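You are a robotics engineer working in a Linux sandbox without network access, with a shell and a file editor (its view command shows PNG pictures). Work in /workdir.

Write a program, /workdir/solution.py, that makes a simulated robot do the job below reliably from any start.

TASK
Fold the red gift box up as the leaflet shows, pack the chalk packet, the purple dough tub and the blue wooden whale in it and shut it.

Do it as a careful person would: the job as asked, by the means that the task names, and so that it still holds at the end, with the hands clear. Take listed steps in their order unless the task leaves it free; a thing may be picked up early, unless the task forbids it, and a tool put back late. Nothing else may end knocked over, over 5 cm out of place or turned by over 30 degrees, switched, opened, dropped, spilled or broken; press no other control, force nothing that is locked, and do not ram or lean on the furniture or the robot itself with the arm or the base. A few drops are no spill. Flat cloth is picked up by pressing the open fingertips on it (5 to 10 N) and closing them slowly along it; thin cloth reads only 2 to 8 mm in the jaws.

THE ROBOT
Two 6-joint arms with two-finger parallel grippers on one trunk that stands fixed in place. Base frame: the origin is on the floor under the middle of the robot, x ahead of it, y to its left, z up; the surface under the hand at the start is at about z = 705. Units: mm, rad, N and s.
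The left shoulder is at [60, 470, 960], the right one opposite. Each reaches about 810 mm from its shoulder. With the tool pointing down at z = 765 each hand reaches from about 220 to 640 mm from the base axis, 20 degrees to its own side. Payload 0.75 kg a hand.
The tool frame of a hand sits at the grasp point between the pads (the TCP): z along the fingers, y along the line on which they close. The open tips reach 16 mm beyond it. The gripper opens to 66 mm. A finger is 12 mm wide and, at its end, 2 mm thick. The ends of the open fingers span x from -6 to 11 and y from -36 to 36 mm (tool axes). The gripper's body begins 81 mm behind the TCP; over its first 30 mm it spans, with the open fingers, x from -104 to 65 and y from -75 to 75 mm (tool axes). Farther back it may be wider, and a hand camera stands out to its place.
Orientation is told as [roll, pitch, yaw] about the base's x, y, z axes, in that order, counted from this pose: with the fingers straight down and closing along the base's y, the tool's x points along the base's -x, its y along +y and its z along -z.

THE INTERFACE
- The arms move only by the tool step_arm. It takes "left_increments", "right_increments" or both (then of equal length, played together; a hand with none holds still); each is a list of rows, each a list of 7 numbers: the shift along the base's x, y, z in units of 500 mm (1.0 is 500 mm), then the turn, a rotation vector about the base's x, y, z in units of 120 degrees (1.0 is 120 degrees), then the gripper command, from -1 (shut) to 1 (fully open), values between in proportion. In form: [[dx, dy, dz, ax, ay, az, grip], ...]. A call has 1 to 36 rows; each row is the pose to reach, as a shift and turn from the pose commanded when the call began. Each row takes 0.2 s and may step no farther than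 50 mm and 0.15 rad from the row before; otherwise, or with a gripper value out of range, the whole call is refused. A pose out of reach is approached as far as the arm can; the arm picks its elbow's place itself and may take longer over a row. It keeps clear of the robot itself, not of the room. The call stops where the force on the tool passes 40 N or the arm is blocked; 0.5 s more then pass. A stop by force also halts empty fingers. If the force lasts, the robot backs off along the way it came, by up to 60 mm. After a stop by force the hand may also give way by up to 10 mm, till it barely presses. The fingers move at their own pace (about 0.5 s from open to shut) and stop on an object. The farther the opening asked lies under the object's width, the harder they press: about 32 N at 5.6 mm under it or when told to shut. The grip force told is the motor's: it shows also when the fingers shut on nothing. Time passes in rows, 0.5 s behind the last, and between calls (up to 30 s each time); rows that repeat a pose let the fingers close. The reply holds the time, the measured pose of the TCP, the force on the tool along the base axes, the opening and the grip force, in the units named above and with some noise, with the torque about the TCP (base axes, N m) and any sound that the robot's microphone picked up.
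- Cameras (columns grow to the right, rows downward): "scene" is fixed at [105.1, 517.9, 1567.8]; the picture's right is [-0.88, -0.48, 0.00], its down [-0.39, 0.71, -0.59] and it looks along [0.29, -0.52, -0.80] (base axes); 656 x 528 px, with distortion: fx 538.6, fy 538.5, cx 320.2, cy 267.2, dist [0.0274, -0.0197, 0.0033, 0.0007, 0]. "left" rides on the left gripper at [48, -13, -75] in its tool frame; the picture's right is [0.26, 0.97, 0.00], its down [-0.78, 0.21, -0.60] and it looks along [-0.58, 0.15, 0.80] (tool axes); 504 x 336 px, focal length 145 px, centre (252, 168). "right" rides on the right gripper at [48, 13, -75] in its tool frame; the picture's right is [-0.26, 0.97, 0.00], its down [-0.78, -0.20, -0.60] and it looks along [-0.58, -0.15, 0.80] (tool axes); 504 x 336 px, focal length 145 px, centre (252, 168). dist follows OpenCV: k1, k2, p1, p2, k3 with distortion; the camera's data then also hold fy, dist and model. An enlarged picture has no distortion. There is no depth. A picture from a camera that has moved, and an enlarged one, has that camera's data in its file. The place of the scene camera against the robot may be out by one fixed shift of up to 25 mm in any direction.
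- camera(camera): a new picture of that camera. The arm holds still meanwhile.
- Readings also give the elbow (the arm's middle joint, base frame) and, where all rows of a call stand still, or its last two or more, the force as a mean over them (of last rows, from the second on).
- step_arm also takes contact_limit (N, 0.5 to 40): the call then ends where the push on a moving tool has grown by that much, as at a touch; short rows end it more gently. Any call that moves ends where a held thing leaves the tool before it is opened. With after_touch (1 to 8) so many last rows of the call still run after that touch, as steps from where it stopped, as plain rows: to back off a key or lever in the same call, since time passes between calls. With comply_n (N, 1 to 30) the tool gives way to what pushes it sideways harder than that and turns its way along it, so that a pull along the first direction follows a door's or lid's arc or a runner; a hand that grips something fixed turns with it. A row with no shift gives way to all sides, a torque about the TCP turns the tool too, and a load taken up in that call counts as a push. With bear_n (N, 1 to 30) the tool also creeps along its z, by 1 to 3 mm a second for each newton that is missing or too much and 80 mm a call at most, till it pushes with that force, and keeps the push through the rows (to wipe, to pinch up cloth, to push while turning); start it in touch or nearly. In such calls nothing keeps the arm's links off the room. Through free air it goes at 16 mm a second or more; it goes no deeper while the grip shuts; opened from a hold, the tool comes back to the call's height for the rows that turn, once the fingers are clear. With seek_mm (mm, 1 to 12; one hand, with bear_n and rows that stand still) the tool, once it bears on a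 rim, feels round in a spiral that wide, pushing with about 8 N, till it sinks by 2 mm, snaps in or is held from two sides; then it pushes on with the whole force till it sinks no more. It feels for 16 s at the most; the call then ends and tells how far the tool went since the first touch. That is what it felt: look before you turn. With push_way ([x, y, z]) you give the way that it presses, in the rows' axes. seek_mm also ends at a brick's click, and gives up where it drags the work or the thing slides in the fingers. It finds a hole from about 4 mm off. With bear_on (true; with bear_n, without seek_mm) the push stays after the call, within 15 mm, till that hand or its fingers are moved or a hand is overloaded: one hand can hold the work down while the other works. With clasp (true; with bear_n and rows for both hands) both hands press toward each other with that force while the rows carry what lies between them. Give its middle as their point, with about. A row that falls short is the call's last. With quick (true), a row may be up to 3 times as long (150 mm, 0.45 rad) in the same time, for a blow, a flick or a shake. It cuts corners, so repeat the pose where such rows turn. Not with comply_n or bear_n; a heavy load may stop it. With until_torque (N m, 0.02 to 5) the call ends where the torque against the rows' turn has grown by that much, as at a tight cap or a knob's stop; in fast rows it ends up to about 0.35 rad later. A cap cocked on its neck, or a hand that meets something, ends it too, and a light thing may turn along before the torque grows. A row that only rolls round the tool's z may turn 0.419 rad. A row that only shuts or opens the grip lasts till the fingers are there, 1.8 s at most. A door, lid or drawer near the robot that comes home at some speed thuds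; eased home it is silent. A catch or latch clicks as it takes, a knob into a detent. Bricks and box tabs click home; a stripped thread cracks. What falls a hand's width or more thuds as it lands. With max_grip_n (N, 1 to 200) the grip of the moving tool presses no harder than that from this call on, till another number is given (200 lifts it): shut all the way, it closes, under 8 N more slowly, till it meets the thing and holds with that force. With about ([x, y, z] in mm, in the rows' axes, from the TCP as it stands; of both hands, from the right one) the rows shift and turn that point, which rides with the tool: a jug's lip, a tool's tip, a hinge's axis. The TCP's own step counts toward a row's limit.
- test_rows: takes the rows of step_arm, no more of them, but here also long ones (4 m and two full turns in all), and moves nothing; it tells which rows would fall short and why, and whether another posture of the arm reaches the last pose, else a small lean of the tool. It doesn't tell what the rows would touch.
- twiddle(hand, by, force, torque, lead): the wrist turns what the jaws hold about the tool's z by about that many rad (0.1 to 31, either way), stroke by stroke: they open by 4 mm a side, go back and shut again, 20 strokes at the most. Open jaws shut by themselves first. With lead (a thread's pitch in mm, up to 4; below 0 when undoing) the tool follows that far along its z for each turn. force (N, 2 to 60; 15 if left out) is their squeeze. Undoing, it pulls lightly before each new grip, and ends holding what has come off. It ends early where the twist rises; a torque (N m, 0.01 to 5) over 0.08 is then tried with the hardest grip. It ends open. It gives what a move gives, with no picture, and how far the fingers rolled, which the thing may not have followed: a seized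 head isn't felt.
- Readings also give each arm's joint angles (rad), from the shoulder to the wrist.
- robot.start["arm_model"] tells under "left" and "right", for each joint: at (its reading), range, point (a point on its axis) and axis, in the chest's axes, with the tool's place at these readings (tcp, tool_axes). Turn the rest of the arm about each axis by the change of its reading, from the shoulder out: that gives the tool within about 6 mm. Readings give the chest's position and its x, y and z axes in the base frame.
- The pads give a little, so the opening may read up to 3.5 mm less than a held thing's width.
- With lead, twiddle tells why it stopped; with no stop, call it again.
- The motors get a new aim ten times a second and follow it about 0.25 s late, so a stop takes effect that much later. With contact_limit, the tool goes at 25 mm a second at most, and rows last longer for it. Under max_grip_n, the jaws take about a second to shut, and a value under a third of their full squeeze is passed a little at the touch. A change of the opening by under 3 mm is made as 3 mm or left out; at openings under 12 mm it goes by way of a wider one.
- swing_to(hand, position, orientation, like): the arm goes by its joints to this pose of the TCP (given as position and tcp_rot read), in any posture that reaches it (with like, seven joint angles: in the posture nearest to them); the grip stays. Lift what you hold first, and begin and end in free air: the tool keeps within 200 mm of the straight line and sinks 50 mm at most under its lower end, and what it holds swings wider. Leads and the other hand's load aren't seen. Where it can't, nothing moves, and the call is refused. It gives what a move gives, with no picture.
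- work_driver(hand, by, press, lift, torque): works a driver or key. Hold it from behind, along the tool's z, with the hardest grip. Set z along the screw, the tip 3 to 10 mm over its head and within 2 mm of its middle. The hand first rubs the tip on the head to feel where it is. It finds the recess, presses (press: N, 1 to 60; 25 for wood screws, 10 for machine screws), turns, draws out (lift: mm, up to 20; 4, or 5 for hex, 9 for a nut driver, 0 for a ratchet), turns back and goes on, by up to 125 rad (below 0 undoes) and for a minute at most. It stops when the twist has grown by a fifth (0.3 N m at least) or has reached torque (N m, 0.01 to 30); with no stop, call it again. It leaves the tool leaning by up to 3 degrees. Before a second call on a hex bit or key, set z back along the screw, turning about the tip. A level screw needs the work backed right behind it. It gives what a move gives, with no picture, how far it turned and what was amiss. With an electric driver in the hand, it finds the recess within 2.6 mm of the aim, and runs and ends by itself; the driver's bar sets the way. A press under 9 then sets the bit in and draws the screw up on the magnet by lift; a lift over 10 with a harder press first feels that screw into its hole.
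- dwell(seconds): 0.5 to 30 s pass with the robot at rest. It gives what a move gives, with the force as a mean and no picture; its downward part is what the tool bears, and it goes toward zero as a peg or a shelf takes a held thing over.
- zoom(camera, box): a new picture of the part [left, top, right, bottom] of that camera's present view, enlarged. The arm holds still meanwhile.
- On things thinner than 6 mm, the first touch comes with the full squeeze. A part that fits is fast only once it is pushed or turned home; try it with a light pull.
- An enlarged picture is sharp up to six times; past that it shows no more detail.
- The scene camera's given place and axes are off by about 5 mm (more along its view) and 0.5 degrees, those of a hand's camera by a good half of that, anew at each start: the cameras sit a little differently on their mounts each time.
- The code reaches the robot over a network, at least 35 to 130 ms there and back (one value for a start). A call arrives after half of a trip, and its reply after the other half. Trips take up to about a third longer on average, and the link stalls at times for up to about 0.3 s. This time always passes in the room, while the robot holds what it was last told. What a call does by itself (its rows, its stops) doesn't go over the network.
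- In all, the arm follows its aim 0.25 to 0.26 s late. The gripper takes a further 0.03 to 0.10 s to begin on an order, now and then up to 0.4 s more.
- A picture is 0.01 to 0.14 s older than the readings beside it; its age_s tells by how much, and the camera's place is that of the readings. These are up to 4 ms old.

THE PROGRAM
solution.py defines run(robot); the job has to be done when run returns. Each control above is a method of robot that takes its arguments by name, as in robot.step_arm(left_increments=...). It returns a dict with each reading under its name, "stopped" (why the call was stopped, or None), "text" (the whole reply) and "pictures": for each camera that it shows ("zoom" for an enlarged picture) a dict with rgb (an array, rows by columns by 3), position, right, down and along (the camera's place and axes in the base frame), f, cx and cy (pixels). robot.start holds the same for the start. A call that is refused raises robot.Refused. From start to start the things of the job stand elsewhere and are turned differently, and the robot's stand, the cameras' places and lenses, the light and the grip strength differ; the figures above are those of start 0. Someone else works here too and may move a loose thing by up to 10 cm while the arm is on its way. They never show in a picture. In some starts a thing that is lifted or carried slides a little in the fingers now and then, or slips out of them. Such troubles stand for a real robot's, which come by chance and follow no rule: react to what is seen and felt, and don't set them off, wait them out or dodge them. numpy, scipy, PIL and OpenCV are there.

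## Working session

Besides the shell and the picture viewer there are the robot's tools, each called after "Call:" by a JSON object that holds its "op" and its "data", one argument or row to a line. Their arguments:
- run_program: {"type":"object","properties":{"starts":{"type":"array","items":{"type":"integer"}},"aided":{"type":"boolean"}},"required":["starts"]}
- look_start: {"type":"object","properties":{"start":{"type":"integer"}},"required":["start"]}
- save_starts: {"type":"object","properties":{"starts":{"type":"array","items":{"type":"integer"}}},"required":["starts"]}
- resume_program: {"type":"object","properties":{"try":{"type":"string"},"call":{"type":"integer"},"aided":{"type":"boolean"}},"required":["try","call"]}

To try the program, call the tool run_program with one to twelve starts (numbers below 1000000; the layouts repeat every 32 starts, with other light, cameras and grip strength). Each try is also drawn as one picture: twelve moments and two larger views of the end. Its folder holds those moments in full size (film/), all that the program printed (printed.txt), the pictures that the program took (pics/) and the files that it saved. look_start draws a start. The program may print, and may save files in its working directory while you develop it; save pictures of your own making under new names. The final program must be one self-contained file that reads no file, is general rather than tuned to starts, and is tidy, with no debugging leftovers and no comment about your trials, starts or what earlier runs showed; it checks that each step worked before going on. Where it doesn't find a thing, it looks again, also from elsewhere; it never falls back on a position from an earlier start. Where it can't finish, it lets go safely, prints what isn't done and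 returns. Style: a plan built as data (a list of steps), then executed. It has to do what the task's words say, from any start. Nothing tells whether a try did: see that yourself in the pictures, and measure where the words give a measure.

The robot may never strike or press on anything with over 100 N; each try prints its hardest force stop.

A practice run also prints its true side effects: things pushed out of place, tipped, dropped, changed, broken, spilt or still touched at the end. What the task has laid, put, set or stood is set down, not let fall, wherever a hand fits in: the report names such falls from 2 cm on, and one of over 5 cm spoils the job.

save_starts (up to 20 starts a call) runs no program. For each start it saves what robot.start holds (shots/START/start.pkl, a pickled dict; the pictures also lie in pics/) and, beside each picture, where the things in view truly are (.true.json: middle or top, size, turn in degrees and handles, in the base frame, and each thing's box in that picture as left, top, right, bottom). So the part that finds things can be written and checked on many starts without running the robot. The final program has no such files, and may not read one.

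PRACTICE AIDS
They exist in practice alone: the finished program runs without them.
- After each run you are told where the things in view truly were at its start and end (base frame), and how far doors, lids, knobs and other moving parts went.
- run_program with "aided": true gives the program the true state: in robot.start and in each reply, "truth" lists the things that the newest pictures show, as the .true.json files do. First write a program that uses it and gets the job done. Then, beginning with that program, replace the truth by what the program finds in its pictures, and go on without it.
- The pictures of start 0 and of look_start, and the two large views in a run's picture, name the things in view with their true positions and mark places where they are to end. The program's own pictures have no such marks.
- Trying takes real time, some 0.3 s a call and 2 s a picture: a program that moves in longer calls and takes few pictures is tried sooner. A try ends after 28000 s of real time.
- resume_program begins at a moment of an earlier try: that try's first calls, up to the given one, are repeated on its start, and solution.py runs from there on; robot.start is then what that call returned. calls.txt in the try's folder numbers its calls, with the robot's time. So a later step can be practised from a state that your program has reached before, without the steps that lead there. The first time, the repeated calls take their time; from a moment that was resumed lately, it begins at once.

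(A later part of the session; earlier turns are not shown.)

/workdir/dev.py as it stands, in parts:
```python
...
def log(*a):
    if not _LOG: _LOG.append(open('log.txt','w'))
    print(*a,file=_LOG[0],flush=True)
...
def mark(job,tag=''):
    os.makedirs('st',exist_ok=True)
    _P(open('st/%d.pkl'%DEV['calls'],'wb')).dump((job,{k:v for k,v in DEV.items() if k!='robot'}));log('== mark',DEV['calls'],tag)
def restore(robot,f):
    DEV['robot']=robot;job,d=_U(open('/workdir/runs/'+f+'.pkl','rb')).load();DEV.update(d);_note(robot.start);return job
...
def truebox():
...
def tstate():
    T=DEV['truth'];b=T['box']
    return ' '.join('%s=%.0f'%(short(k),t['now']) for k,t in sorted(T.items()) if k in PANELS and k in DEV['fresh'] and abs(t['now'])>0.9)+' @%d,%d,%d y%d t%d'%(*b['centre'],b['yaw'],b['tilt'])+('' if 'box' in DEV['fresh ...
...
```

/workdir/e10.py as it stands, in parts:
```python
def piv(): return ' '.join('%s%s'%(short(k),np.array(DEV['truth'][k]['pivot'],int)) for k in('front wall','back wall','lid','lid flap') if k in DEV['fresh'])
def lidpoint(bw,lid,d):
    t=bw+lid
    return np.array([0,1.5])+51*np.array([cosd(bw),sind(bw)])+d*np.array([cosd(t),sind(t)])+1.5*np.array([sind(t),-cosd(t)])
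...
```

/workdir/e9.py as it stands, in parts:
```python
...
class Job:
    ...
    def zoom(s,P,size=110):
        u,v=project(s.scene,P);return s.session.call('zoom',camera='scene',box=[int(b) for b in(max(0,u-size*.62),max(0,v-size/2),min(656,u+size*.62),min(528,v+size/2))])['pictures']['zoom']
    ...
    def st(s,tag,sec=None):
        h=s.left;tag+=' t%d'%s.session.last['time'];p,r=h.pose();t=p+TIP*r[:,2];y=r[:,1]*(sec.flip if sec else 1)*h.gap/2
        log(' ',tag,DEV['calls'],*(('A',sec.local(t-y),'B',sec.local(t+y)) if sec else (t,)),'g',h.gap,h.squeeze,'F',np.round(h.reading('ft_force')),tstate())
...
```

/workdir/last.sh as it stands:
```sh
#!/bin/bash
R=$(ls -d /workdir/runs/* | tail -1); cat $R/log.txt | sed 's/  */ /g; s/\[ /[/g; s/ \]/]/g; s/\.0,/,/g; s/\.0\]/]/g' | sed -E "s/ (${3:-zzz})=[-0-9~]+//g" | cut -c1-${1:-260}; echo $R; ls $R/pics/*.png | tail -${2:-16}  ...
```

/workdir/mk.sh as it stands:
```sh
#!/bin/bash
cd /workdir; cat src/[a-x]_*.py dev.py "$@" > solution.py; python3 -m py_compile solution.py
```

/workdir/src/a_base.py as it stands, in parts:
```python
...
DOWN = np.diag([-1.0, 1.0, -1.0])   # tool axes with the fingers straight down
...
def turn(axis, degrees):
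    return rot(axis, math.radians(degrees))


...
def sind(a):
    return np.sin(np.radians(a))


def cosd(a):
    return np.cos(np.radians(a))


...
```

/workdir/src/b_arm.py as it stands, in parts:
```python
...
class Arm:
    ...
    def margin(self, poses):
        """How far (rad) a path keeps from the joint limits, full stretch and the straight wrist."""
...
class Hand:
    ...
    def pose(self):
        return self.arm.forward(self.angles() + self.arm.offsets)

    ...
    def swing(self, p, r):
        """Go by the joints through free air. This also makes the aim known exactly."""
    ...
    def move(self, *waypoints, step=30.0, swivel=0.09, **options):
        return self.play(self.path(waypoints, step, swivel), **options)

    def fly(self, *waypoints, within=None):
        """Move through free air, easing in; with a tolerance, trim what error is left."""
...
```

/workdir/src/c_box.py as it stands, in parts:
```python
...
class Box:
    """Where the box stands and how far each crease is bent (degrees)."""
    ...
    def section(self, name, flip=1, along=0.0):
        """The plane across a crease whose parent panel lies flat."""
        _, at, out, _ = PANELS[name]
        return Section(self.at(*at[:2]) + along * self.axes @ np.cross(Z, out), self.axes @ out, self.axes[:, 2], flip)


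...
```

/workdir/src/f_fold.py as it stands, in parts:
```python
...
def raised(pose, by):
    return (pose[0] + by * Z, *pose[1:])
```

```bash
cd /workdir; cat dev.py e9.py e10.py r.py off.py lay.py mont.py
```

```text
# ---- development harness
import pickle, os, sys
np.set_printoptions(precision=1,suppress=True,linewidth=200)
_LOG=[]
def log(*a):
    if not _LOG: _LOG.append(open('log.txt','w'))
    print(*a,file=_LOG[0],flush=True)
class _P(pickle.Pickler):
    def persistent_id(s,o):
        if isinstance(o,type) and o.__module__==Session.__module__: return o.__name__
        if o is DEV.get('robot',0): return 'ROBOT'
class _U(pickle.Unpickler):
    def persistent_load(s,n): return DEV['robot'] if n=='ROBOT' else globals()[n]
DEV={'truth':{},'fresh':set(),'calls':0,'npic':0}
def _note(r):
    if r.get('truth'): DEV['fresh']=set()
    for t in r.get('truth',[]) or []:
        k=t['name'].replace('red gift box','').strip() or 'box';DEV['truth'][k]=t;DEV['fresh'].add(k)
def _call(s,name,**kw):
    r=getattr(s.robot,name)(**kw);DEV['calls']+=1;_note(r)
    if 'left_position' in r:
        s.last={k:v for k,v in r.items() if k not in('pictures','truth')}
        extra=[l for l in r['text'].split('\n') if not re.match(r'(time|(left|right)(_position|_tcp_rot|_ft_force|_wrist_torque|_finger_gap|_gripper_force|_joint|_elbow|_mean force| joints)|chest|stopped|truth|stops so far)',l) and l.strip()]
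        st=r['stopped'] and r['stopped'].replace('the force on the tool ','').split('(the read')[0].replace('the commanded pose is now the measured one','C=M').replace('(left hand): ','').replace('stopped in ','')
        if extra or (st and 'as much as' not in st): log('  call',DEV['calls'],name,st,extra)
    return r
Session.call=_call
def mark(job,tag=''):
    os.makedirs('st',exist_ok=True)
    _P(open('st/%d.pkl'%DEV['calls'],'wb')).dump((job,{k:v for k,v in DEV.items() if k!='robot'}));log('== mark',DEV['calls'],tag)
def restore(robot,f):
    DEV['robot']=robot;job,d=_U(open('/workdir/runs/'+f+'.pkl','rb')).load();DEV.update(d);_note(robot.start);return job
def begin(robot): DEV['robot']=robot;_note(robot.start)
def truebox():
    truth=DEV['truth'];b=truth['box'];c=np.array(b['centre'])
    M={'back wall':(0,76.6),'front wall':(0,-76.6),'right side':(91.5,0),'left side':(-91.5,0)}
    F={'lid':(0,127.6),'lid flap':(0,270.7),'right lid wing':(87,199.3),'left lid wing':(-87,199.3)}
    if all(abs(truth[k]['now'])<2 for k in('lid','back wall') if k in truth): M.update(F)
    A=[(0,0)];B=[c[:2]]
    for k,v in M.items():
        if k in DEV['fresh']: A+=[v];B+=[truth[k]['pivot'][:2]]
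    A=np.array(A)@[1,1j];B=np.array(B)@[1,1j]
    r=np.sum((B-B.mean())*np.conj(A-A.mean()))+5000*np.exp(1j*np.radians(b['yaw']));r/=abs(r);t=B.mean()-r*A.mean()
    return Box([t.real,t.imag,705],turn(Z,np.degrees(np.angle(r))),{k:truth[k]['now'] for k in PANELS if k in truth})
def short(k): return ''.join(w[0] for w in k.split())
def tstate():
    T=DEV['truth'];b=T['box']
    return ' '.join('%s=%.0f'%(short(k),t['now']) for k,t in sorted(T.items()) if k in PANELS and k in DEV['fresh'] and abs(t['now'])>0.9)+' @%d,%d,%d y%d t%d'%(*b['centre'],b['yaw'],b['tilt'])+('' if 'box' in DEV['fresh'] else ' STALE')
def keep(pic,extra=None):
    os.makedirs('looks',exist_ok=True)
    t=truebox() if 'box' in DEV['truth'] else None
    pickle.dump(dict(pic=pic,truth=t and t.__dict__,fresh=set(DEV['fresh']),raw=dict(DEV['truth']),extra=extra),open('looks/%03d.pkl'%DEV['calls'],'wb'))
GRIP=11
class Job:
    def __init__(s,robot):
        s.session=Session(robot);s.left=Hand(s.session,'left');s.right=Hand(s.session,'right');s.bent={};s.lift=0
        s.scene={k:v for k,v in robot.start['pictures']['scene'].items() if k!='rgb'}
    def zoom(s,P,size=110):
        u,v=project(s.scene,P);return s.session.call('zoom',camera='scene',box=[int(b) for b in(max(0,u-size*.62),max(0,v-size/2),min(656,u+size*.62),min(528,v+size/2))])['pictures']['zoom']
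    def calibrate(s,poses):
        h=s.left;arm=h.arm;seen=[];spread=np.radians([1.5,1.5,1.5,2,2.5,2]);pics=[]
        for k,(dx,dy,z,yaw,ld,l) in enumerate(poses):
            h.fly((s.box.origin+[dx,dy,z],tool(yaw,ld,l)));pic=h.picture();keep(pic);pics.append(pic)
            if k==0: arm.mount=find_mount(arm,pics)
            b,_,q=fit_box(s.box,[arm.camera(pic)],[15,15,10,3,3,3] if k<1 else [8,8,5,2,2,2],{})
            p,r=h.pose();seen.append((pic['angles'],(p-b.origin)@b.axes,b.axes.T@r))
            def misfit(x):
                out=[x[:6]/spread];R=turn(Z,x[8]);T=np.array([x[6],x[7],705])
                for a,p,r in seen:
                    P,S=arm.forward(a+x[:6]);out+=[(T+R@p-P)/1.5,log_rot(R@r@S.T)/.006]
                return np.concatenate(out)
            r=least_squares(misfit,np.r_[arm.offsets,s.box.origin[:2],heading(s.box.axes[:,0])],loss='soft_l1');x=r.x
            arm.offsets=x[:6];s.box=Box([x[6],x[7],705],turn(Z,x[8]));h.goal=(*h.pose(),OPEN)
        log('cal',np.degrees(x[:6]),arm.mount[:3],x[6:],np.abs(r.fun[6:]).mean().round(2),tstate())
    def look(s,pose,moved=9):
        h=s.left;p=np.r_[pose[0][:2],s.box.origin[2]+125]
        a,r,_=h.goal;tip=a+TIP*r[:,2];up=exp_rot(np.cross(r[:,2],-Z)/np.sinc(math.acos(min(1,-r[2,2]))/np.pi))@r
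        if a[2]<p[2]-15 or r[2,2]>-.97: h.move((np.r_[tip[:2],max(a[2],p[2])],up,OPEN))
        h.swing(p,pose[1]);pic=h.picture();keep(pic,dict(box=s.box.__dict__,bent=dict(s.bent),off=h.arm.offsets,mount=h.arm.mount))
        s.box.bends.update({k:v for k,v in truebox().bends.items() if k in DEV['fresh']})
        T=truebox();prior=Box(T.origin+(13,-1,0),T.axes,s.box.bends);moved=4
        s.box,doubt,q=fit_box(prior,[h.arm.camera(pic)],[moved,moved,2.5,.4,.4,moved/3],s.bent)
        s.bent={k:max(2,v) for k,v in doubt.items()};T=truebox()
        log('look',DEV['calls'],'%.2f'%q,s.box.origin-T.origin,'%.1f'%np.degrees(log_rot(s.box.axes@T.axes.T))[2],*['%s=%.0f~%.0f'%(short(k),s.box.bends[k],v) for k,v in doubt.items()],'|',tstate())
        if np.linalg.norm(s.box.origin-T.origin-(13,-1.5,0))>2.5: s.box=Box(T.origin+(13,-1.5,0),T.axes,s.box.bends)
        s.box.bends.update({k:T.bends[k] for k in s.bent if k in DEV['fresh']})
    def st(s,tag,sec=None):
        h=s.left;tag+=' t%d'%s.session.last['time'];p,r=h.pose();t=p+TIP*r[:,2];y=r[:,1]*(sec.flip if sec else 1)*h.gap/2
        log(' ',tag,DEV['calls'],*(('A',sec.local(t-y),'B',sec.local(t+y)) if sec else (t,)),'g',h.gap,h.squeeze,'F',np.round(h.reading('ft_force')),tstate())
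    def plant(s,pose,grip=8,flip=0):
        h=s.left
        out=pose[1][:,1]*flip
        h.fly(raised((pose[0]+out*14,*pose[1:]),68),raised(pose,4),within=1.2)
        e=h.pose()[0]-raised(pose,4)[0]
        if np.abs(e).max()>2: log('  plant',e)
        h.play([raised(pose,d) for d in(2,.5,0,0,0,0)],[0,0,0,5,11,14],max_grip_n=grip);log('  F',np.round(h.reading('ft_force')))
    def bear(s,P,f=19): return s.left.play(P,f-3,bear_n=f,push_way=[0,0,-1])
    def total(s,name): return s.box.bends[name]+(s.box.bends['inner wall'] if name=='wall top' else 0)
    def pinch(s,name,most,flap=None,inmost=-23,along=0):
        h=s.left;flap=flap or Flap(panel_length(name))
        def plan(flip):
            sec=s.box.section(name,flip,along);bend=s.total(name)+(1 if name=='front wall' else 0)
            a,c=flap.course(bend,most,inmost);r0=-2.4 if bend<5 else SQUARE
            g=flap.jaw_gap(bend,SQUARE,a);n=2+int((OPEN-g)/8)
            P=[sec.pose(a,CARD,r0,OPEN)]*2+[(*sec.pose(a,CARD,r0,max(g,v))[:2],v) for v in [*np.linspace(OPEN,g-8,n+1)[1:],g-8,g-8]]
            for b,r in c[1:]+c[-1:]*2: g=max(CARD,flap.jaw_gap(b,r,a));P+=[(*sec.pose(a,CARD,r,g)[:2],max(0,g-8))]
            return sec,a,c,P
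        flip=max((1,-1),key=lambda f:h.arm.margin(plan(f)[3]))
        s.look(plan(flip)[3][0]);sec,a,c,P=plan(flip)
        log(' pinch',name,round(a,1),np.array(c[-1]),'margin %.2f'%h.arm.margin(P))
        s.plant(P[0],11 if c[0][0]<5 else DEV.get('grip',8),flip)
        if DEV.get('pics'): s.zoom(sec.origin,50);s.st('planted',sec)
        s.bear(P,DEV.get('push',19))
        if DEV.get('hold'): s.st('pre',sec);s.session.call('dwell',seconds=DEV['hold'])
        if DEV.get('pics'): s.zoom(sec.origin,50)
        s.st('end',sec)
        s.release(sec)
        n=1+(name=='wall top')
        for k in([name,'inner wall'][:n]): s.box.bends[k]=set_after(c[-1][0]/n);s.bent[k]=10
        return c[-1][0]
    def release(s,sec):
        h=s.left;flip=sec.flip;g=h.gap;here=h.pose();roll=math.degrees(math.asin(flip*here[1][2,1]))
        e0,h0=sec.local(here[0]+TIP*here[1][:,2]-here[1][:,1]*flip*g/2)
        gs=np.linspace(g,OPEN,2+int((OPEN-g)/9));rs=np.linspace(roll,max(roll-15,15),len(gs))
        h.play([(*sec.pose(e0,h0+3,r,v)[:2],w) for r,v,w in zip([roll,roll,*rs,rs[-1]],[g,g,*gs,OPEN],[h.goal[2]]*3+[*gs])]);s.st('open',sec)
        h.move(raised(h.goal,65))
    def root(s):
        h=s.left;flip=max((1,-1),key=lambda f:h.arm.margin([s.box.section('wall top',f).pose(-18,3,r,30) for r in(0,20,47)]))
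        s.look(s.box.section('wall top',flip).pose(-18,3,0,66));sec=s.box.section('wall top',flip)
        r,t=s.box.frames()['inner wall'];E=sec.local(r@[0,-185,0]+t);a=E[0]-OPEN+3.5;log(' root',E,a)
        s.plant(sec.pose(a,3,SQUARE,66),14,flip);G=8.3-a
        P=[sec.pose(a,3,r,g) for r,g in zip([-1.5,-1.5,0,4,8,10,10,8,5,2,0,-1.5,-1.5,-1.5],[66,66,*np.linspace(62,G,10),G,G])]
        P+=[(*sec.pose(a,3,r,g)[:2],max(0,g-8)) for r,g in zip([-1.5,-1.5,*np.linspace(0,44,14),44,44],[G,G,*np.linspace(G-1,G-9,14),G-9,G-9])]
        s.bear(P,28);s.st('end',sec);s.release(sec)
    def rollin(s):
        h=s.left
        def plan(flip):
            sec=s.box.section('front wall',flip);r,t=s.box.frames()['inner wall']
            E=sec.local(r@[0,-185,0]+t);T=E+(11.7,-5.7)
            W=[(T+(12,25),30,66),(T+(6,9),30,66),(T,30,66),((0,72),20,66),((-18,62),-20,66),((-24,59),-22,46),((-49,56),-22,46),((-54.4,51),-21,46),
               ((-62,39.5),-12,43),((-60,26.5),-3,37),((-55,17),0,29),((-50,14),0,23),((-44,14.5),-6,16),((-38,15),-12,9)]
            return sec,[sec.pose(*p,r,g) for p,r,g in W]
        flip=max((1,-1),key=lambda f:h.arm.margin(plan(f)[1]))
        s.look(s.box.section('front wall',flip).pose(-30,0,0,66));sec,P=plan(flip);s.sec=sec
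        h.fly(raised(P[0],20),P[0],P[1],within=1.5)
        h.move(*P[2:9],step=4,swivel=.05,max_grip_n=60)
        for p in P[9:]:
            h.move(p,step=3,swivel=.05);s.zoom(sec.point(-20,30),130);s.st('p',sec)
        h.move((None,None,0),(None,),(None,));s.zoom(sec.point(-20,30),130);s.st('p',sec);mark(s,'squeezed')
        h.move((*sec.pose(-38,12,3,9)[:2],0),(None,),step=2,swivel=.05);s.zoom(sec.point(-20,30),130);s.st('p',sec)
        h.move((None,None,45),(None,),(None,),(None,));s.zoom(sec.point(-20,30),130);s.st('p',sec)
    def drag(s,x,y,yaw,f=10):
        h=s.left;to=Box([x,y,s.box.origin[2]],turn(Z,yaw))
        def plan(flip): return [Section(b.at(0,10),b.axes[:,0],Z,flip).pose(0,CARD,0,66,0) for b in(s.box,to)]
        flip=max((1,-1),key=lambda f:h.arm.margin(plan(f)))
        s.look(plan(flip)[0]);P=plan(flip)
        h.fly(raised(P[0],68),raised(P[0],4),within=1.5)
        h.play([raised(P[0],d) for d in(2,.5,0,0,0)],[0,0,0,4,7]);s.st('down')
        s.bear(h.path([P[0],P[0],P[1],P[1]],step=8,swivel=.04),f);s.st('dragged')
        h.move(raised((*h.pose(),66),70));s.box=Box(to.origin,to.axes,s.box.bends)
    def slide(s,x,y,yaw,name):
        h=s.left;to=Box([x,y,s.box.origin[2]],turn(Z,yaw))
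        def plan(flip): return [b.section(name,flip).pose(0,25,0,g,0) for b,g in((s.box,40),(to,0))]
        flip=max((1,-1),key=lambda f:h.arm.margin(plan(f)))
        s.look(plan(flip)[0]);P=plan(flip);log(' slide margin %.2f'%h.arm.margin(P))
        h.fly(raised(P[0],50),P[0],within=1.5)
        h.move((None,None,0),(None,),(None,),max_grip_n=20);s.st('gripped')
        h.move(raised((*P[0][:2],0),1.5),raised(P[1],1.5),(None,),step=15,swivel=.05);s.st('slid')
        h.move((None,None,40),(None,),raised((*P[1][:2],40),60));s.box=Box(to.origin,to.axes,s.box.bends)
    def calibrate2(s,h,P):
        arm=h.arm;seen=[];spread=np.radians([1.5,1.5,1.5,2,2.5,2]);home=heading(arm.shoulder-P);box=s.box
        for k,(d,yaw,to,lean) in enumerate([(190,0,0,10),(140,60,50,25),(130,100,-40,15),(120,20,0,35),(120,-50,-60,30),(110,-90,120,10),(100,-20,30,40)]):
            for more in range(0,50,5):
                r=tool(0,home,more)@DOWN.T@tool(home+180+yaw,home+to,lean);p=P-d*r[:,2]
                if arm.margin([(p,r)])>.12: break
            h.fly((p,r,OPEN));pic=h.picture();keep(pic,dict(hand=h.name))
            if k==0: arm.mount=find_mount(arm,[pic])
            b,_,q=fit_box(box,[arm.camera(pic)],[20,20,15,3,3,3] if k<1 else [8,8,5,2,2,2],{})
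            p,r=h.pose();seen.append((pic['angles'],(p-b.origin)@b.axes,b.axes.T@r))
            def misfit(x):
                out=[x[:6]/spread,(x[6:8]-s.box.origin[:2])/10];R=turn(Z,x[8]);T=np.array([x[6],x[7],705])
                for a,p,r in seen:
                    Q,S=arm.forward(a+x[:6]);out+=[(T+R@p-Q)/1.5,log_rot(R@r@S.T)/.006]
                return np.concatenate(out)
            r=least_squares(misfit,np.r_[arm.offsets,box.origin[:2],heading(box.axes[:,0])],loss='soft_l1');x=r.x
            arm.offsets=x[:6];box=Box([x[6],x[7],705],turn(Z,x[8]),box.bends);h.goal=(*h.pose(),OPEN)
            log('cal',more,'%.2f'%q,np.degrees(x[:6]),x[6:],np.abs(r.fun[8:]).mean().round(2))
        return box
    def ear(s,name,most=135):
        h=s.left;plan=lambda f:ear_poses(s.box,name,f,most)
        flip=max((1,-1),key=lambda f:h.arm.margin(plan(f)))
        s.look(plan(flip)[0]);P=plan(flip);log(' ear',name,'margin %.2f'%h.arm.margin(P))
        s.plant(P[0],8,flip)
        s.bear(h.path([P[0],P[0],*P,(None,None,P[-1][2]-4),(None,)],swivel=.08),14);s.st('end')
        if DEV.get('pics'): s.zoom(P[-1][0])
        d=h.pose()[0]-P[-1][0]+4*Z
        h.move((P[-1][0]+d,),(None,),*[(p[0]+d,*p[1:]) for p in P[:6:-1]],swivel=.12);s.st('back')
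        h.move(raised(h.goal,70));s.box.bends[name]=set_after(most);s.bent[name]=12
def setup(robot):
    begin(robot);j=Job(robot);h=j.left
    j.right.swing(np.array([330,-350,1000.]),DOWN)
    c=DEV['truth']['box']['centre'];h.swing(np.array([c[0],c[1],900.]),DOWN)
    h.picture();j.box=truebox()
    j.calibrate([(0,0,190,0,0,0),(-30,40,130,60,90,20),(40,40,120,100,0,10),(30,-40,110,20,180,20),(0,-20,110,-50,100,30),(-40,40,100,-90,-60,10),(-30,0,80,-20,0,25)])
    mark(j,'cal');return j
def piv(): return ' '.join('%s%s'%(short(k),np.array(DEV['truth'][k]['pivot'],int)) for k in('front wall','back wall','lid','lid flap') if k in DEV['fresh'])
def lidpoint(bw,lid,d):
    t=bw+lid
    return np.array([0,1.5])+51*np.array([cosd(bw),sind(bw)])+d*np.array([cosd(t),sind(t)])+1.5*np.array([sind(t),-cosd(t)])
def raise_tracks(fbox,bbox,slide,flip,lean=62):
    fs=fbox.section('front wall',flip);bs=bbox.section('back wall');hold=fs.pose(-3.4,14,0,0,0)
    def F(tilt,u): p=leaned(hold,fs.point(1.5,0),turn(fbox.axes[:,0],tilt));return (p[0]-fs.out*u*slide,*p[1:])
    z=-bs.out*sind(lean)-Z*cosd(lean);x=bs.out*cosd(lean)-Z*sind(lean);R=np.stack([x,np.cross(z,x),z],1)
    def B(e,h,u): return (bs.point(e+u*slide,h)-TIP*z,R,40)
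    K=np.array([(20,0,215,68),(20,0,160,68),(8,0,158,70),(-4,0,*lidpoint(23,12,118)),(-6,.15,*lidpoint(35,19,118)),(-6,.45,*lidpoint(50,28,118)),(-6,.75,*lidpoint(63,37,118)),(-6,1,*lidpoint(76,45,118))],float)
    rows=np.vstack([np.linspace(a,b,6,endpoint=False) for a,b in zip(K,K[1:])]+[K[-1:]])
    return hold,[F(t,u) for t,u,e,h in rows],[B(e,h,u) for t,u,e,h in rows],rows
def tuck_poses(box,name,flip,last=118):
    side,_,out,_=PANELS[name];inward,ahead=-box.axes@PANELS[side][2],box.axes@out
    anchor=np.array([72.,25.]);foot=box.at(PANELS[side][1][0],PANELS[name][1][1],CARD)+anchor[0]*inward+anchor[1]*ahead
    tips=[40*np.array([sind(a),cosd(a)]) for a in np.linspace(22,last,14)]
    return [Section(foot,unit(u*inward+v*ahead),box.axes[:,2],flip).pose(0,0,5,math.hypot(u,v)) for u,v in tips-anchor]
def tuck(s,name,last):
    h=s.left;plan=lambda f:tuck_poses(s.box,name,f,last);flip=max((1,-1),key=lambda f:h.arm.margin(plan(f)))
    s.look(plan(flip)[0]);P=plan(flip);log(' tuck',name,'margin %.2f'%h.arm.margin(P))
    s.plant(P[0],30,0);s.bear([P[0]]*2+P+P[-1:]*2,16);s.zoom(P[-1][0],120);s.st('end');s.session.call('dwell',seconds=30)
    d=h.pose()[0]-P[-1][0]+4*Z;log(d)
    h.move((P[-1][0]+d,),(None,),*[(p[0]+d,*p[1:]) for p in P[:1:-1]],swivel=.12);h.move(raised(h.goal,70));s.zoom(P[-1][0],120);log(tstate())
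def hold_pose(c,long,lean,gap):
    z=-Z*cosd(lean)-long*sind(lean);x=long*cosd(lean)-Z*sind(lean)
    return c-TIP*z,np.stack([x,np.cross(z,x),z],1),gap
def dirv(a): return np.array([cosd(a),sind(a),0])
def pick(h,c,long,lean,w,f):
    P=hold_pose(c,long,lean,min(66,w+18));log(' pick margin %.2f'%h.arm.margin([P]))
    h.swing(P[0]+90*Z,P[1]);h.fly(raised(P,45),P,within=1.5);h.move((None,None,0),(None,),(None,),(None,),max_grip_n=f);log(' grip',h.gap,h.squeeze)
def put(h,c,long,lean,w,up):
    P=hold_pose(c,long,lean,0);log(' put margin %.2f'%h.arm.margin([P]))
    st=h.move(raised(h.goal,up),(np.r_[P[0][:2],h.goal[0][2]+up],P[1]),raised(P,4),carrying=True);log(st,h.gap,h.pose()[0]-h.goal[0])
    h.move(raised(P,-1.5),(None,),step=2);h.move((None,None,w+7),(None,),(None,));h.move(raised(h.goal,75))
def thing(k): return DEV['truth'][k]
def run(robot):
    s=restore(robot,'058_start21/st/501');L,R=s.left,s.right
    R.swing(np.array([330,-300,1000.]),DOWN)
    T=truebox();s.box=Box(T.origin+(13,-1,0),T.axes,T.bends);to=Box([425,350,705],turn(Z,180),T.bends)
    P=[b.section('right side',1,0).pose(0,25,0,g,0) for b,g in((s.box,40),(to,0))];P=[(p+30*Y,r,g) for p,r,g in P];log(P[0][1][:,0],L.arm.margin(P))
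    L.swing(P[0][0]+110*Z,P[0][1]);L.fly(raised(P[0],50),P[0],within=1.5);L.move((None,None,0),(None,),(None,),max_grip_n=20)
    L.move(raised((*P[0][:2],0),1.5),raised(P[1],1.5),(None,),step=15,swivel=.05);L.move((None,None,40),(None,),raised((*P[1][:2],40),60));s.box=to
    spot=np.array([385,35,705.])
    for k,w,hh,(x,y,a) in(('chalk packet',50,8,(-39,0,-90)),('purple dough tub',49,12,(38,36,-90)),('blue wooden whale',38,8,(40,-24,180))):
        L.swing(np.array([300,400,1000.]),DOWN);s.zoom(np.array([450,-100,705]),200)
        t=thing(k);c=np.array([*t['centre'][:2],710+hh])+(8,0,0);long=dirv(t['yaw'])
        pick(R,c,long,20,w,10);put(R,spot+hh*Z+(8,0,0),-Y,20,w,22);R.swing(np.array([330,-300,1000.]),DOWN)
        s.zoom(spot,120);t=thing(k);log(t)
        pick(L,np.array([*t['centre'][:2],705+hh])+(11,0,0),-dirv(t['yaw']),20,w,10)
        L.move(raised(L.goal,20),(L.goal[0]+(-150,60,20),),(L.goal[0]+(-150,130,62),),carrying=True) if 0 else None
        L.move(raised(L.goal,20),(np.array([275,60,760.]),),(np.array([275,300,795.]),),carrying=True)
        put(L,s.box.at(x,y,3+hh),s.box.axes@dirv(a),20,w,0);s.zoom(s.box.origin,200);log(thing(k),tstate())
    L.swing(np.array([300,500,1000.]),DOWN);s.zoom(s.box.origin,200);mark(s,'packed')
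import pickle,glob,sys,time
for f in sorted(glob.glob('/workdir/src/[a-x]_*.py')): exec(open(f).read())
np.set_printoptions(precision=1,suppress=True,linewidth=200)
log=print
def ld(f): return pickle.load(open(f,'rb'))
def start(s): return ld(f'/workdir/shots/{s}/start.pkl')
def save(f,im): cv2.imwrite(f,np.ascontiguousarray(im[...,::-1]) if im.ndim==3 else im)
def gam(im,g=1.6): return (255*(im/255.)**(1/g)).astype('u1')
def grid(ims,cols):
    H=max(i.shape[0] for i in ims);W=max(i.shape[1] for i in ims);out=np.zeros((H*((len(ims)+cols-1)//cols),W*cols,3),'u1')
    for k,i in enumerate(ims): out[k//cols*H:k//cols*H+i.shape[0],k%cols*W:k%cols*W+i.shape[1]]=i
    return out
def overlay(box,cam,k=2):
    im=cv2.resize(gam(cam['rgb']),None,fx=k,fy=k,interpolation=cv2.INTER_CUBIC)
    P,pan,p,n=silhouette(box,cam)
    if len(p):
        off=card_edges(dict(cam,red=redness(cam['rgb'])),p,n,np.full(len(p),3.))
        for u,o in zip(p*k,off): cv2.circle(im,tuple(int(v) for v in u),1,(0,255,0) if abs(o)<1 else (255,255,0) if o==o else (0,0,255),-1)
    return im
def tb(l): d=l['truth'];return Box(d['origin'],d['axes'],d['bends'])
from off import *
import json
def things(s):
    T={}
    for f in sorted(glob.glob(f'/workdir/shots/{s}/pics/*.true.json')):
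        for t in json.load(open(f))['things']: T[t['name']]=t
    return T
if __name__=='__main__':
  for s in range(32):
    T=things(s);b=T['red gift box'];tr=T['tray of presents'];R=turn(Z,tr['yaw'])
    C=np.array([np.array(tr['centre'])+R@[a*tr['size'][0]/2,c*tr['size'][1]/2,0] for a in(1,-1) for c in(1,-1)])
    lf=T.get('gift box leaflet')
    P=[T.get(k) for k in('chalk packet','purple dough tub','blue wooden whale')]
    dr=[t for k,t in T.items() if 'drawer' in k]
    print(s,'box %d,%d/%d'%(*b['centre'][:2],b['yaw']),'tray %d,%d/%d ymax %d'%(*tr['centre'][:2],tr['yaw'],C[:,1].max()),'leaf',lf and '%d,%d'%tuple(lf['centre'][:2]),' '.join('%d,%d'%tuple(p['centre'][:2]) if p else '-' for p in P),'dL',*[int(np.hypot(p['centre'][0]-60,p['centre'][1]-470)) for p in P if p])
import sys
from PIL import Image, ImageDraw
def mont(out,files,cols=2,scale=1.0,gain=1.0):
    ims=[Image.open(f).convert('RGB') for f in files]
    W=int(max(i.width for i in ims)*scale);H=int(max(i.height for i in ims)*scale)
    rows=(len(ims)+cols-1)//cols
    m=Image.new('RGB',(W*cols,H*rows))
    for k,(i,f) in enumerate(zip(ims,files)):
        i=i.resize((int(i.width*scale),int(i.height*scale)),Image.LANCZOS).point(lambda v:min(255,int(255*(v/255)**(1/gain))))
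        ImageDraw.Draw(i).text((3,3),f.split('/')[-1],fill=(255,255,0))
        m.paste(i,((k%cols)*W,(k//cols)*H))
    m.save(out)
if __name__=='__main__':
    mont(sys.argv[1],sys.argv[5:],int(sys.argv[2]),float(sys.argv[3]),float(sys.argv[4]))
```

```bash
cd /workdir; ls runs | tr '\n' ' '; ls shots/21 shots/21/pics; cat shots/21/pics/*scene.true.json | head -c 5000
```

```text
003_start2 004_start0 004_start1 005_start7 006_start14 007_start1 008_start1 009_start1 010_start1 011_start18 012_start21 013_start21 014_start21 015_start21 016_start21 017_start21 018_start21 019_start21 020_start21 021_start21 022_start21 023_start21 024_start21 025_start21 026_start21 027_start21 028_start21 029_start21 030_start21 031_start21 032_start21 033_start21 034_start21 035_start21 036_start21 037_start21 038_start21 039_start21 040_start21 041_start21 042_start21 043_start21 044_start21 045_start21 046_start21 047_start21 048_start21 049_start21 050_start21 051_start21 052_start21 053_start21 054_start21 055_start21 056_start21 057_start21 058_start21 059_start21 shots/21:
pics
start.pkl

shots/21/pics:
000_left.json
000_left.png
000_left.true.json
000_right.json
000_right.png
000_right.true.json
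000_scene.json
000_scene.png
000_scene.true.json
{"time_s": 0.0, "things": [{"name": "red gift box", "centre": [464.0, 389.0, 706.0], "size": [183.0, 153.0, 3.0], "yaw": 176.0, "tilt": 0, "foot_top_z": [705.0, 708.0], "box": [211, 301, 369, 417]}, {"name": "chalk packet", "centre": [569.0, -102.0, 720.0], "size": [85.0, 50.0, 20.0], "yaw": -81.0, "tilt": 0, "foot_top_z": [710.0, 730.0], "box": [356, 165, 391, 197]}, {"name": "red gift box inside", "top": [464.0, 388.0, 708.0], "size": [156.0, 116.0], "yaw": 176.0}, {"name": "purple dough tub", "centre": [484.0, -118.0, 725.0], "size": [49.0, 49.0, 30.0], "yaw": -86.0, "tilt": 0, "foot_top_z": [710.0, 740.0], "box": [402, 174, 426, 197]}, {"name": "blue wooden whale", "centre": [400.0, -109.0, 720.0], "size": [71.0, 38.0, 20.0], "yaw": -94.0, "tilt": 0, "foot_top_z": [710.0, 730.0], "box": [435, 188, 462, 216]}, {"name": "tray of presents", "centre": [483.0, -108.0, 712.0], "size": [160.0, 270.0, 14.0], "yaw": -86.0, "tilt": 0, "foot_top_z": [705.0, 719.0], "box": [338, 161, 485, 232]}, {"name": "red gift box lid", "centre": [451.0, 191.0, 706.0], "moves": "turns", "axis": [-1.0, 0.07, 0.0], "pivot": [456.0, 262.0, 706.0], "now": 0.0, "shut_open": [90.0, 0.0], "box": [294, 243, 424, 327]}, {"name": "red gift box right lid wing", "centre": [344.0, 195.0, 706.0], "handles": [[328.0, 184.0, 706.0]], "moves": "turns", "axis": [0.07, 1.0, 0.0], "pivot": [364.0, 196.0, 706.0], "now": 0.0, "shut_open": [90.0, 0.0], "box": [384, 280, 440, 327]}, {"name": "red gift box back wall", "centre": [457.0, 287.0, 706.0], "moves": "turns", "axis": [-1.0, 0.07, 0.0], "pivot": [459.0, 313.0, 706.0], "now": -0.0, "shut_open": [90.0, 0.0], "box": [274, 284, 385, 347]}, {"name": "red gift box lid flap", "centre": [444.0, 98.0, 706.0], "handles":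 [[443.0, 84.0, 706.0]], "moves": "turns", "axis": [-1.0, 0.07, 0.0], "pivot": [446.0, 119.0, 706.0], "now": 0.0, "shut_open": [90.0, 0.0], "box": [342, 235, 425, 276]}, {"name": "red gift box right back ear", "centre": [341.0, 296.0, 706.0], "handles": [[343.0, 274.0, 706.0]], "moves": "turns", "axis": [-1.0, 0.07, 0.0], "pivot": [342.0, 324.0, 706.0], "now": 0.0, "shut_open": [90.0, 0.0], "box": [369, 326, 407, 362]}, {"name": "red gift box left lid wing", "centre": [557.0, 180.0, 706.0], "handles": [[571.0, 167.0, 706.0]], "moves": "turns", "axis": [-0.07, -1.0, 0.0], "pivot": [538.0, 185.0, 706.0], "now": 0.0, "shut_open": [90.0, 0.0], "box": [291, 242, 337, 284]}, {"name": "red gift box left back ear", "centre": [574.0, 280.0, 706.0], "handles": [[562.0, 259.0, 706.0]], "moves": "turns", "axis": [-1.0, 0.07, 0.0], "pivot": [577.0, 308.0, 706.0], "now": 0.0, "shut_open": [90.0, 0.0], "box": [250, 275, 292, 302]}, {"name": "red gift box right side", "centre": [348.0, 397.0, 706.0], "moves": "turns", "axis": [0.07, 1.0, 0.0], "pivot": [373.0, 396.0, 706.0], "now": 0.0, "shut_open": [90.0, 0.0], "box": [312, 349, 397, 434]}, {"name": "middle birch drawer", "centre": [481.0, -178.0, 591.0], "handles": [[300.0, -178.0, 610.0]], "moves": "slides", "axis": [-1.0, 0.0, 0.0], "now": 0.0, "shut_open": [0.0, 304.0], "box": [444, 198, 511, 316]}, {"name": "blue cylinder block", "centre": [708.0, -93.0, 724.0], "size": [34.0, 34.0, 38.0], "yaw": -73.0, "tilt": 0, "foot_top_z": [705.0, 743.0], "box": [308, 153, 323, 175]}]}
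```

View /workdir/start0/pics/000_scene.png

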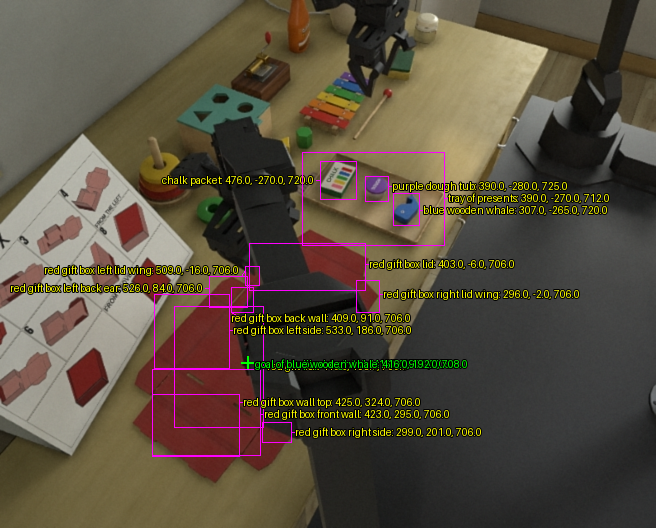

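```bash
cd /workdir; cat > r.py <<'E'
def run(robot):
    s=restore(robot,'058_start21/st/501');L,R=s.left,s.right
    R.swing(np.array([330,-300,1000.]),DOWN)
    T=truebox();s.box=Box(T.origin+(13,-1,0),T.axes,T.bends);to=Box([425,350,705],turn(Z,180),T.bends)
    P=[b.section('right side',1,0).pose(0,25,0,g,0) for b,g in((s.box,40),(to,0))];P=[(p+30*Y,r,g) for p,r,g in P]
    L.swing(P[0][0]+110*Z,P[0][1]);L.fly(raised(P[0],50),P[0],within=1.5);L.move((None,None,0),(None,),(None,),max_grip_n=20)
    L.move(raised((*P[0][:2],0),1.5),raised(P[1],1.5),(None,),step=15,swivel=.05);L.move((None,None,40),(None,),raised((*P[1][:2],40),200));s.box=to
    s.zoom(s.box.origin,200);T=truebox();s.box=Box(T.origin+(13,-1,0),T.axes,T.bends);log(tstate(),piv());mark(s,'slid')
    def plan(flip):
        sec=s.box.section('back wall',flip);b,l=T.bends['back wall'],T.bends['lid'];C=lidpoint(b,l,143)
        W=[(C+(12,45),0),(C+(12,-30),0),(lidpoint(58,14,143)+(2,-35),0),(lidpoint(72,17,108),0),(lidpoint(80,35,108),0),(lidpoint(86,60,108),10),(lidpoint(87,72,108),20)]
        return sec,[sec.pose(*p,r,66,1) for p,r in W]
    flip=max((1,-1),key=lambda f:L.arm.margin(plan(f)[1]));sec,P=plan(flip);log(flip,L.arm.margin(P))
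    L.swing(P[0][0]+20*Z,P[0][1]);L.fly(P[0],P[1])
    for p in P[2:]:
        L.move(p,step=6,swivel=.05);s.zoom(s.box.origin+60*Z,200);s.st('p',sec)
    mark(s,'near')
E
./mk.sh e9.py e10.py r.py
```

```text
(no output)
```

Call:
{"op": "resume_program", "data": {
  "try": "058_start21",
  "call": 501,
  "aided": true
}}

```text
start 21: the program ran to its end; ended at 1349 s after 21 calls; force stops 0; side effects: gift box flap is still touched; gift box lid is still touched; picture: runs/060_start21/film.png
truly, at the start (base frame, mm): red gift box middle [464.0, 389.0, 706.0], turned 176.0 degrees; chalk packet middle [569.0, -102.0, 720.0], turned -81.0 degrees; red gift box inside top [464.0, 388.0, 708.0], turned 176.0 degrees; purple dough tub middle [484.0, -118.0, 725.0], turned -86.0 degrees; blue wooden whale middle [400.0, -109.0, 720.0], turned -94.0 degrees; tray of presents middle [483.0, -108.0, 712.0], turned -86.0 degrees; red gift box lid middle [451.0, 191.0, 706.0], turned to 0.0 degrees (shut 90.0, open 0.0); red gift box right lid wing middle [344.0, 195.0, 706.0], turned to 0.0 degrees (shut 90.0, open 0.0); red gift box back wall middle [457.0, 287.0, 706.0], turned to -0.0 degrees (shut 90.0, open 0.0); red gift box lid flap middle [444.0, 98.0, 706.0], turned to 0.0 degrees (shut 90.0, open 0.0); red gift box right back ear middle [341.0, 296.0, 706.0], turned to 0.0 degrees (shut 90.0, open 0.0); red gift box left lid wing middle [557.0, 180.0, 706.0], turned to 0.0 degrees (shut 90.0, open 0.0); red gift box left back ear middle [574.0, 280.0, 706.0], turned to 0.0 degrees (shut 90.0, open 0.0); red gift box right side middle [348.0, 397.0, 706.0], turned to 0.0 degrees (shut 90.0, open 0.0); middle birch drawer middle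 [481.0, -178.0, 591.0], slid to 0.0 (shut 0.0, open 304.0); blue cylinder block middle [708.0, -93.0, 724.0], turned -73.0 degrees
truly, at the end (base frame, mm): red gift box middle [414.0, 486.0, 706.0], turned -180.0 degrees; chalk packet middle [569.0, -102.0, 720.0], turned -81.0 degrees; red gift box inside top [414.0, 484.0, 708.0], turned -180.0 degrees; purple dough tub middle [484.0, -118.0, 725.0], turned -86.0 degrees; blue wooden whale middle [400.0, -109.0, 720.0], turned -94.0 degrees; red gift box lid middle [414.0, 386.0, 813.0], turned to 54.7 degrees (shut 90.0, open 0.0); red gift box lid flap middle [414.0, 417.0, 874.0], turned to 105.8 degrees (shut 90.0, open 0.0); red gift box back wall middle [414.0, 391.0, 725.0], turned to 45.2 degrees (shut 90.0, open 0.0); red gift box left lid wing middle [499.0, 406.0, 813.0], turned to 95.4 degrees (shut 90.0, open 0.0); red gift box right lid wing middle [330.0, 405.0, 813.0], turned to 97.9 degrees (shut 90.0, open 0.0); red gift box left back ear middle [478.0, 417.0, 732.0], turned to 98.2 degrees (shut 90.0, open 0.0); red gift box right back ear middle [351.0, 411.0, 732.0], turned to 86.1 degrees (shut 90.0, open 0.0); red gift box left side middle [506.0, 486.0, 732.0], turned to 89.3 degrees (shut 90.0, open 0.0); red gift box right side middle [322.0, 486.0, 732.0], turned to 89.3 degrees (shut 90.0, open 0.0); red gift box wall top middle [414.0, 560.0, 758.0], turned to 89.1 degrees (shut 90.0, open 0.0); red gift box inner wall middle [414.0, 556.0, 733.0], turned to 90.1 degrees (shut 90.0, open 0.0)
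truly, parts that move: red gift box lid turns from 90 (shut) to 0 (open) degrees: 0 at the start, 0 to 54.7 on the way, 54.7 at the end; red gift box right lid wing turns from 90 (shut) to 0 (open) degrees: 0 at the start, 0 to 98 on the way, 97.9 at the end; red gift box back wall turns from 90 (shut) to 0 (open) degrees: -0 at the start, -0 to 65.4 on the way, 45.2 at the end; red gift box lid flap turns from 90 (shut) to 0 (open) degrees: 0 at the start, 0 to 105.8 on the way, 105.8 at the end; red gift box right back ear turns from 90 (shut) to 0 (open) degrees: 0 at the start, 0 to 87.8 on the way, 86.1 at the end; red gift box left lid wing turns from 90 (shut) to 0 (open) degrees: 0 at the start, 0 to 95.5 on the way, 95.4 at the end; red gift box left back ear turns from 90 (shut) to 0 (open) degrees: 0 at the start, 0 to 98.4 on the way, 98.2 at the end; red gift box right side turns from 90 (shut) to 0 (open) degrees: 0 at the start, 0 to 89.3 on the way, 89.3 at the end
```

```bash
cd /workdir; ./last.sh 260 8 'lfe|rfe|ls|rs|wt|iw|fw'; python3 mont.py v/m.png 3 0.7 1.4 $(ls runs/060_start21/pics/*zoom.png | tail -6)
```

```text
bw=44 lbe=98 llw=96 l=13 lf=96 rbe=86 rlw=98 @413,352,706 y180 t0 fw[414 429 707] bw[413 276 706] l[413 239 742] lf[412 163 863]
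== mark 510 slid
-1 0.6933126436670396
 p t1338 514 A [8.6 140.3] B [74.7 140.] g 66.1 0.1 F [2. -2. -1.] bw=53 lbe=98 llw=95 l=14 lf=96 rbe=87 rlw=98 @413,362,706 y180 t0
 p t1341 516 A [-46. 154.1] B [20.1 153.8] g 66.1 0.0 F [2. -1. 0.] bw=58 lbe=98 llw=95 l=15 lf=96 rbe=87 rlw=98 @413,398,707 y180 t0
 p t1343 518 A [-101.2 147.9] B [-35.1 147.9] g 66.1 0.0 F [2. -1. 0.] bw=60 lbe=98 llw=95 l=16 lf=96 rbe=87 rlw=98 @413,448,706 y180 t0
 p t1346 520 A [-151.4 103.2] B [-86.3 114.5] g 66.1 0.1 F [-0. -1. 0.] bw=65 lbe=98 llw=95 l=18 lf=96 rbe=88 rlw=98 @414,485,706 y-180 t0
 p t1348 522 A [-159.5 72.3] B [-97.4 94.8] g 66.1 0.0 F [-1. -1. 6.] bw=45 lbe=98 llw=95 l=55 lf=106 rbe=86 rlw=98 @414,486,706 y-180 t0
== mark 522 near
/workdir/runs/060_start21
580_zoom 589_zoom 593_zoom 595_zoom 597_zoom 599_zoom 601_zoom 
```

View /workdir/v/m.png

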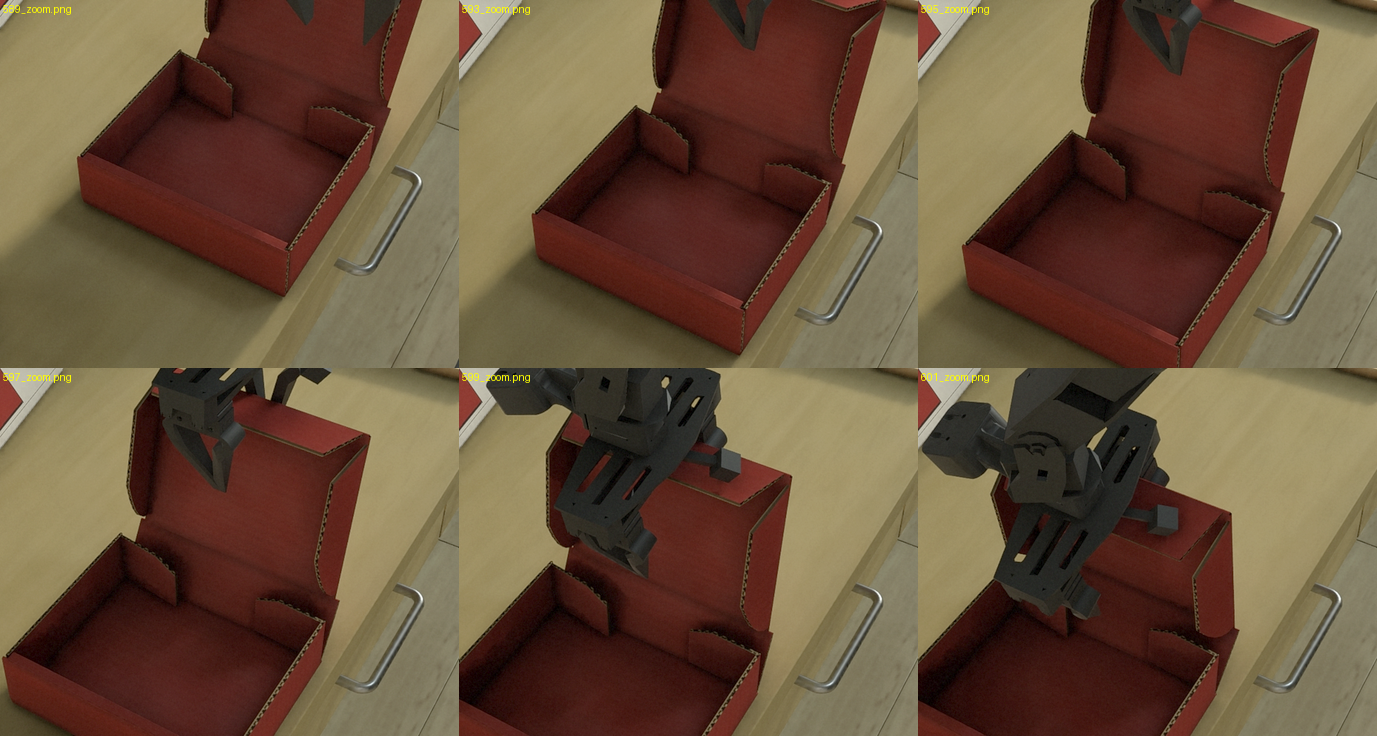

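```bash
cd /workdir; cat > r.py <<'E'
def run(robot):
    s=restore(robot,'060_start21/st/510');L,R=s.left,s.right;T=truebox()
    def plan(flip):
        sec=s.box.section('back wall',flip);b,l=T.bends['back wall'],T.bends['lid'];C=lidpoint(b,l,143)
        def on(p,roll,d=20,off=0): return (p+d*np.array([sind(roll),-cosd(roll)])+off*np.array([cosd(roll),sind(roll)]),roll)
        W=[on(C+(0,50),30,off=12),on(C,30,off=12),on(lidpoint(56,16,143),35),on(lidpoint(57,33,143),40),on(lidpoint(62,48,143),42),on(lidpoint(72,58,143),42),(lidpoint(82,66,120),32),(lidpoint(87,73,120),22)]
        return sec,[sec.pose(*p,r,66,1) for p,r in W]
    flip=max((1,-1),key=lambda f:L.arm.margin(plan(f)[1]));sec,P=plan(flip);log(flip,L.arm.margin(P))
    L.swing(P[0][0]+20*Z,P[0][1]);L.fly(P[0],P[1])
    for p in P[2:]:
        L.move(p,step=6,swivel=.05);s.zoom(s.box.origin+90*Z,200);s.st('p',sec)
    mark(s,'near')
E
./mk.sh e9.py e10.py r.py
```

```text
(no output)
```

Call:
{"op": "resume_program", "data": {
  "try": "060_start21",
  "call": 510,
  "aided": true
}}

```text
start 21: the program ran to its end; ended at 1350 s after 14 calls; force stops 0; side effects: gift box lid is still touched; picture: runs/061_start21/film.png
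truly, at the start (base frame, mm): red gift box middle [464.0, 389.0, 706.0], turned 176.0 degrees; chalk packet middle [569.0, -102.0, 720.0], turned -81.0 degrees; red gift box inside top [464.0, 388.0, 708.0], turned 176.0 degrees; purple dough tub middle [484.0, -118.0, 725.0], turned -86.0 degrees; blue wooden whale middle [400.0, -109.0, 720.0], turned -94.0 degrees; tray of presents middle [483.0, -108.0, 712.0], turned -86.0 degrees; red gift box lid middle [451.0, 191.0, 706.0], turned to 0.0 degrees (shut 90.0, open 0.0); red gift box right lid wing middle [344.0, 195.0, 706.0], turned to 0.0 degrees (shut 90.0, open 0.0); red gift box back wall middle [457.0, 287.0, 706.0], turned to -0.0 degrees (shut 90.0, open 0.0); red gift box lid flap middle [444.0, 98.0, 706.0], turned to 0.0 degrees (shut 90.0, open 0.0); red gift box right back ear middle [341.0, 296.0, 706.0], turned to 0.0 degrees (shut 90.0, open 0.0); red gift box left lid wing middle [557.0, 180.0, 706.0], turned to 0.0 degrees (shut 90.0, open 0.0); red gift box left back ear middle [574.0, 280.0, 706.0], turned to 0.0 degrees (shut 90.0, open 0.0); red gift box right side middle [348.0, 397.0, 706.0], turned to 0.0 degrees (shut 90.0, open 0.0); middle birch drawer middle [481.0, -178.0, 591.0], slid to 0.0 (shut 0.0, open 304.0); blue cylinder block middle [708.0, -93.0, 724.0], turned -73.0 degrees
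truly, at the end (base frame, mm): red gift box middle [414.0, 632.0, 725.0], turned 179.0 degrees; chalk packet middle [569.0, -102.0, 720.0], turned -81.0 degrees; red gift box inside top [414.0, 630.0, 726.0], turned 179.0 degrees; purple dough tub middle [484.0, -118.0, 725.0], turned -86.0 degrees; blue wooden whale middle [400.0, -109.0, 720.0], turned -94.0 degrees; red gift box lid flap middle [411.0, 405.0, 820.0], turned to 96.9 degrees (shut 90.0, open 0.0); red gift box lid middle [412.0, 451.0, 765.0], turned to 11.7 degrees (shut 90.0, open 0.0); red gift box right lid wing middle [328.0, 460.0, 783.0], turned to 97.9 degrees (shut 90.0, open 0.0); red gift box left lid wing middle [497.0, 458.0, 783.0], turned to 95.4 degrees (shut 90.0, open 0.0); red gift box back wall middle [413.0, 534.0, 716.0], turned to 35.9 degrees (shut 90.0, open 0.0); red gift box right back ear middle [350.0, 554.0, 732.0], turned to 84.9 degrees (shut 90.0, open 0.0); red gift box left back ear middle [477.0, 558.0, 733.0], turned to 98.1 degrees (shut 90.0, open 0.0); red gift box left side middle [506.0, 625.0, 750.0], turned to 89.3 degrees (shut 90.0, open 0.0); red gift box right side middle [322.0, 627.0, 750.0], turned to 89.3 degrees (shut 90.0, open 0.0); red gift box wall top middle [415.0, 691.0, 792.0], turned to 89.1 degrees (shut 90.0, open 0.0); red gift box inner wall middle [415.0, 694.0, 767.0], turned to 90.1 degrees (shut 90.0, open 0.0)
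truly, parts that move: red gift box lid turns from 90 (shut) to 0 (open) degrees: 0 at the start, 0 to 14.2 on the way, 11.7 at the end; red gift box right lid wing turns from 90 (shut) to 0 (open) degrees: 0 at the start, 0 to 98 on the way, 97.9 at the end; red gift box back wall turns from 90 (shut) to 0 (open) degrees: -0 at the start, -0 to 49.9 on the way, 35.9 at the end; red gift box lid flap turns from 90 (shut) to 0 (open) degrees: 0 at the start, 0 to 97.2 on the way, 96.9 at the end; red gift box right back ear turns from 90 (shut) to 0 (open) degrees: 0 at the start, 0 to 86.6 on the way, 84.9 at the end; red gift box left lid wing turns from 90 (shut) to 0 (open) degrees: 0 at the start, 0 to 95.5 on the way, 95.4 at the end; red gift box left back ear turns from 90 (shut) to 0 (open) degrees: 0 at the start, 0 to 98.4 on the way, 98.1 at the end; red gift box right side turns from 90 (shut) to 0 (open) degrees: 0 at the start, 0 to 89.3 on the way, 89.3 at the end
```

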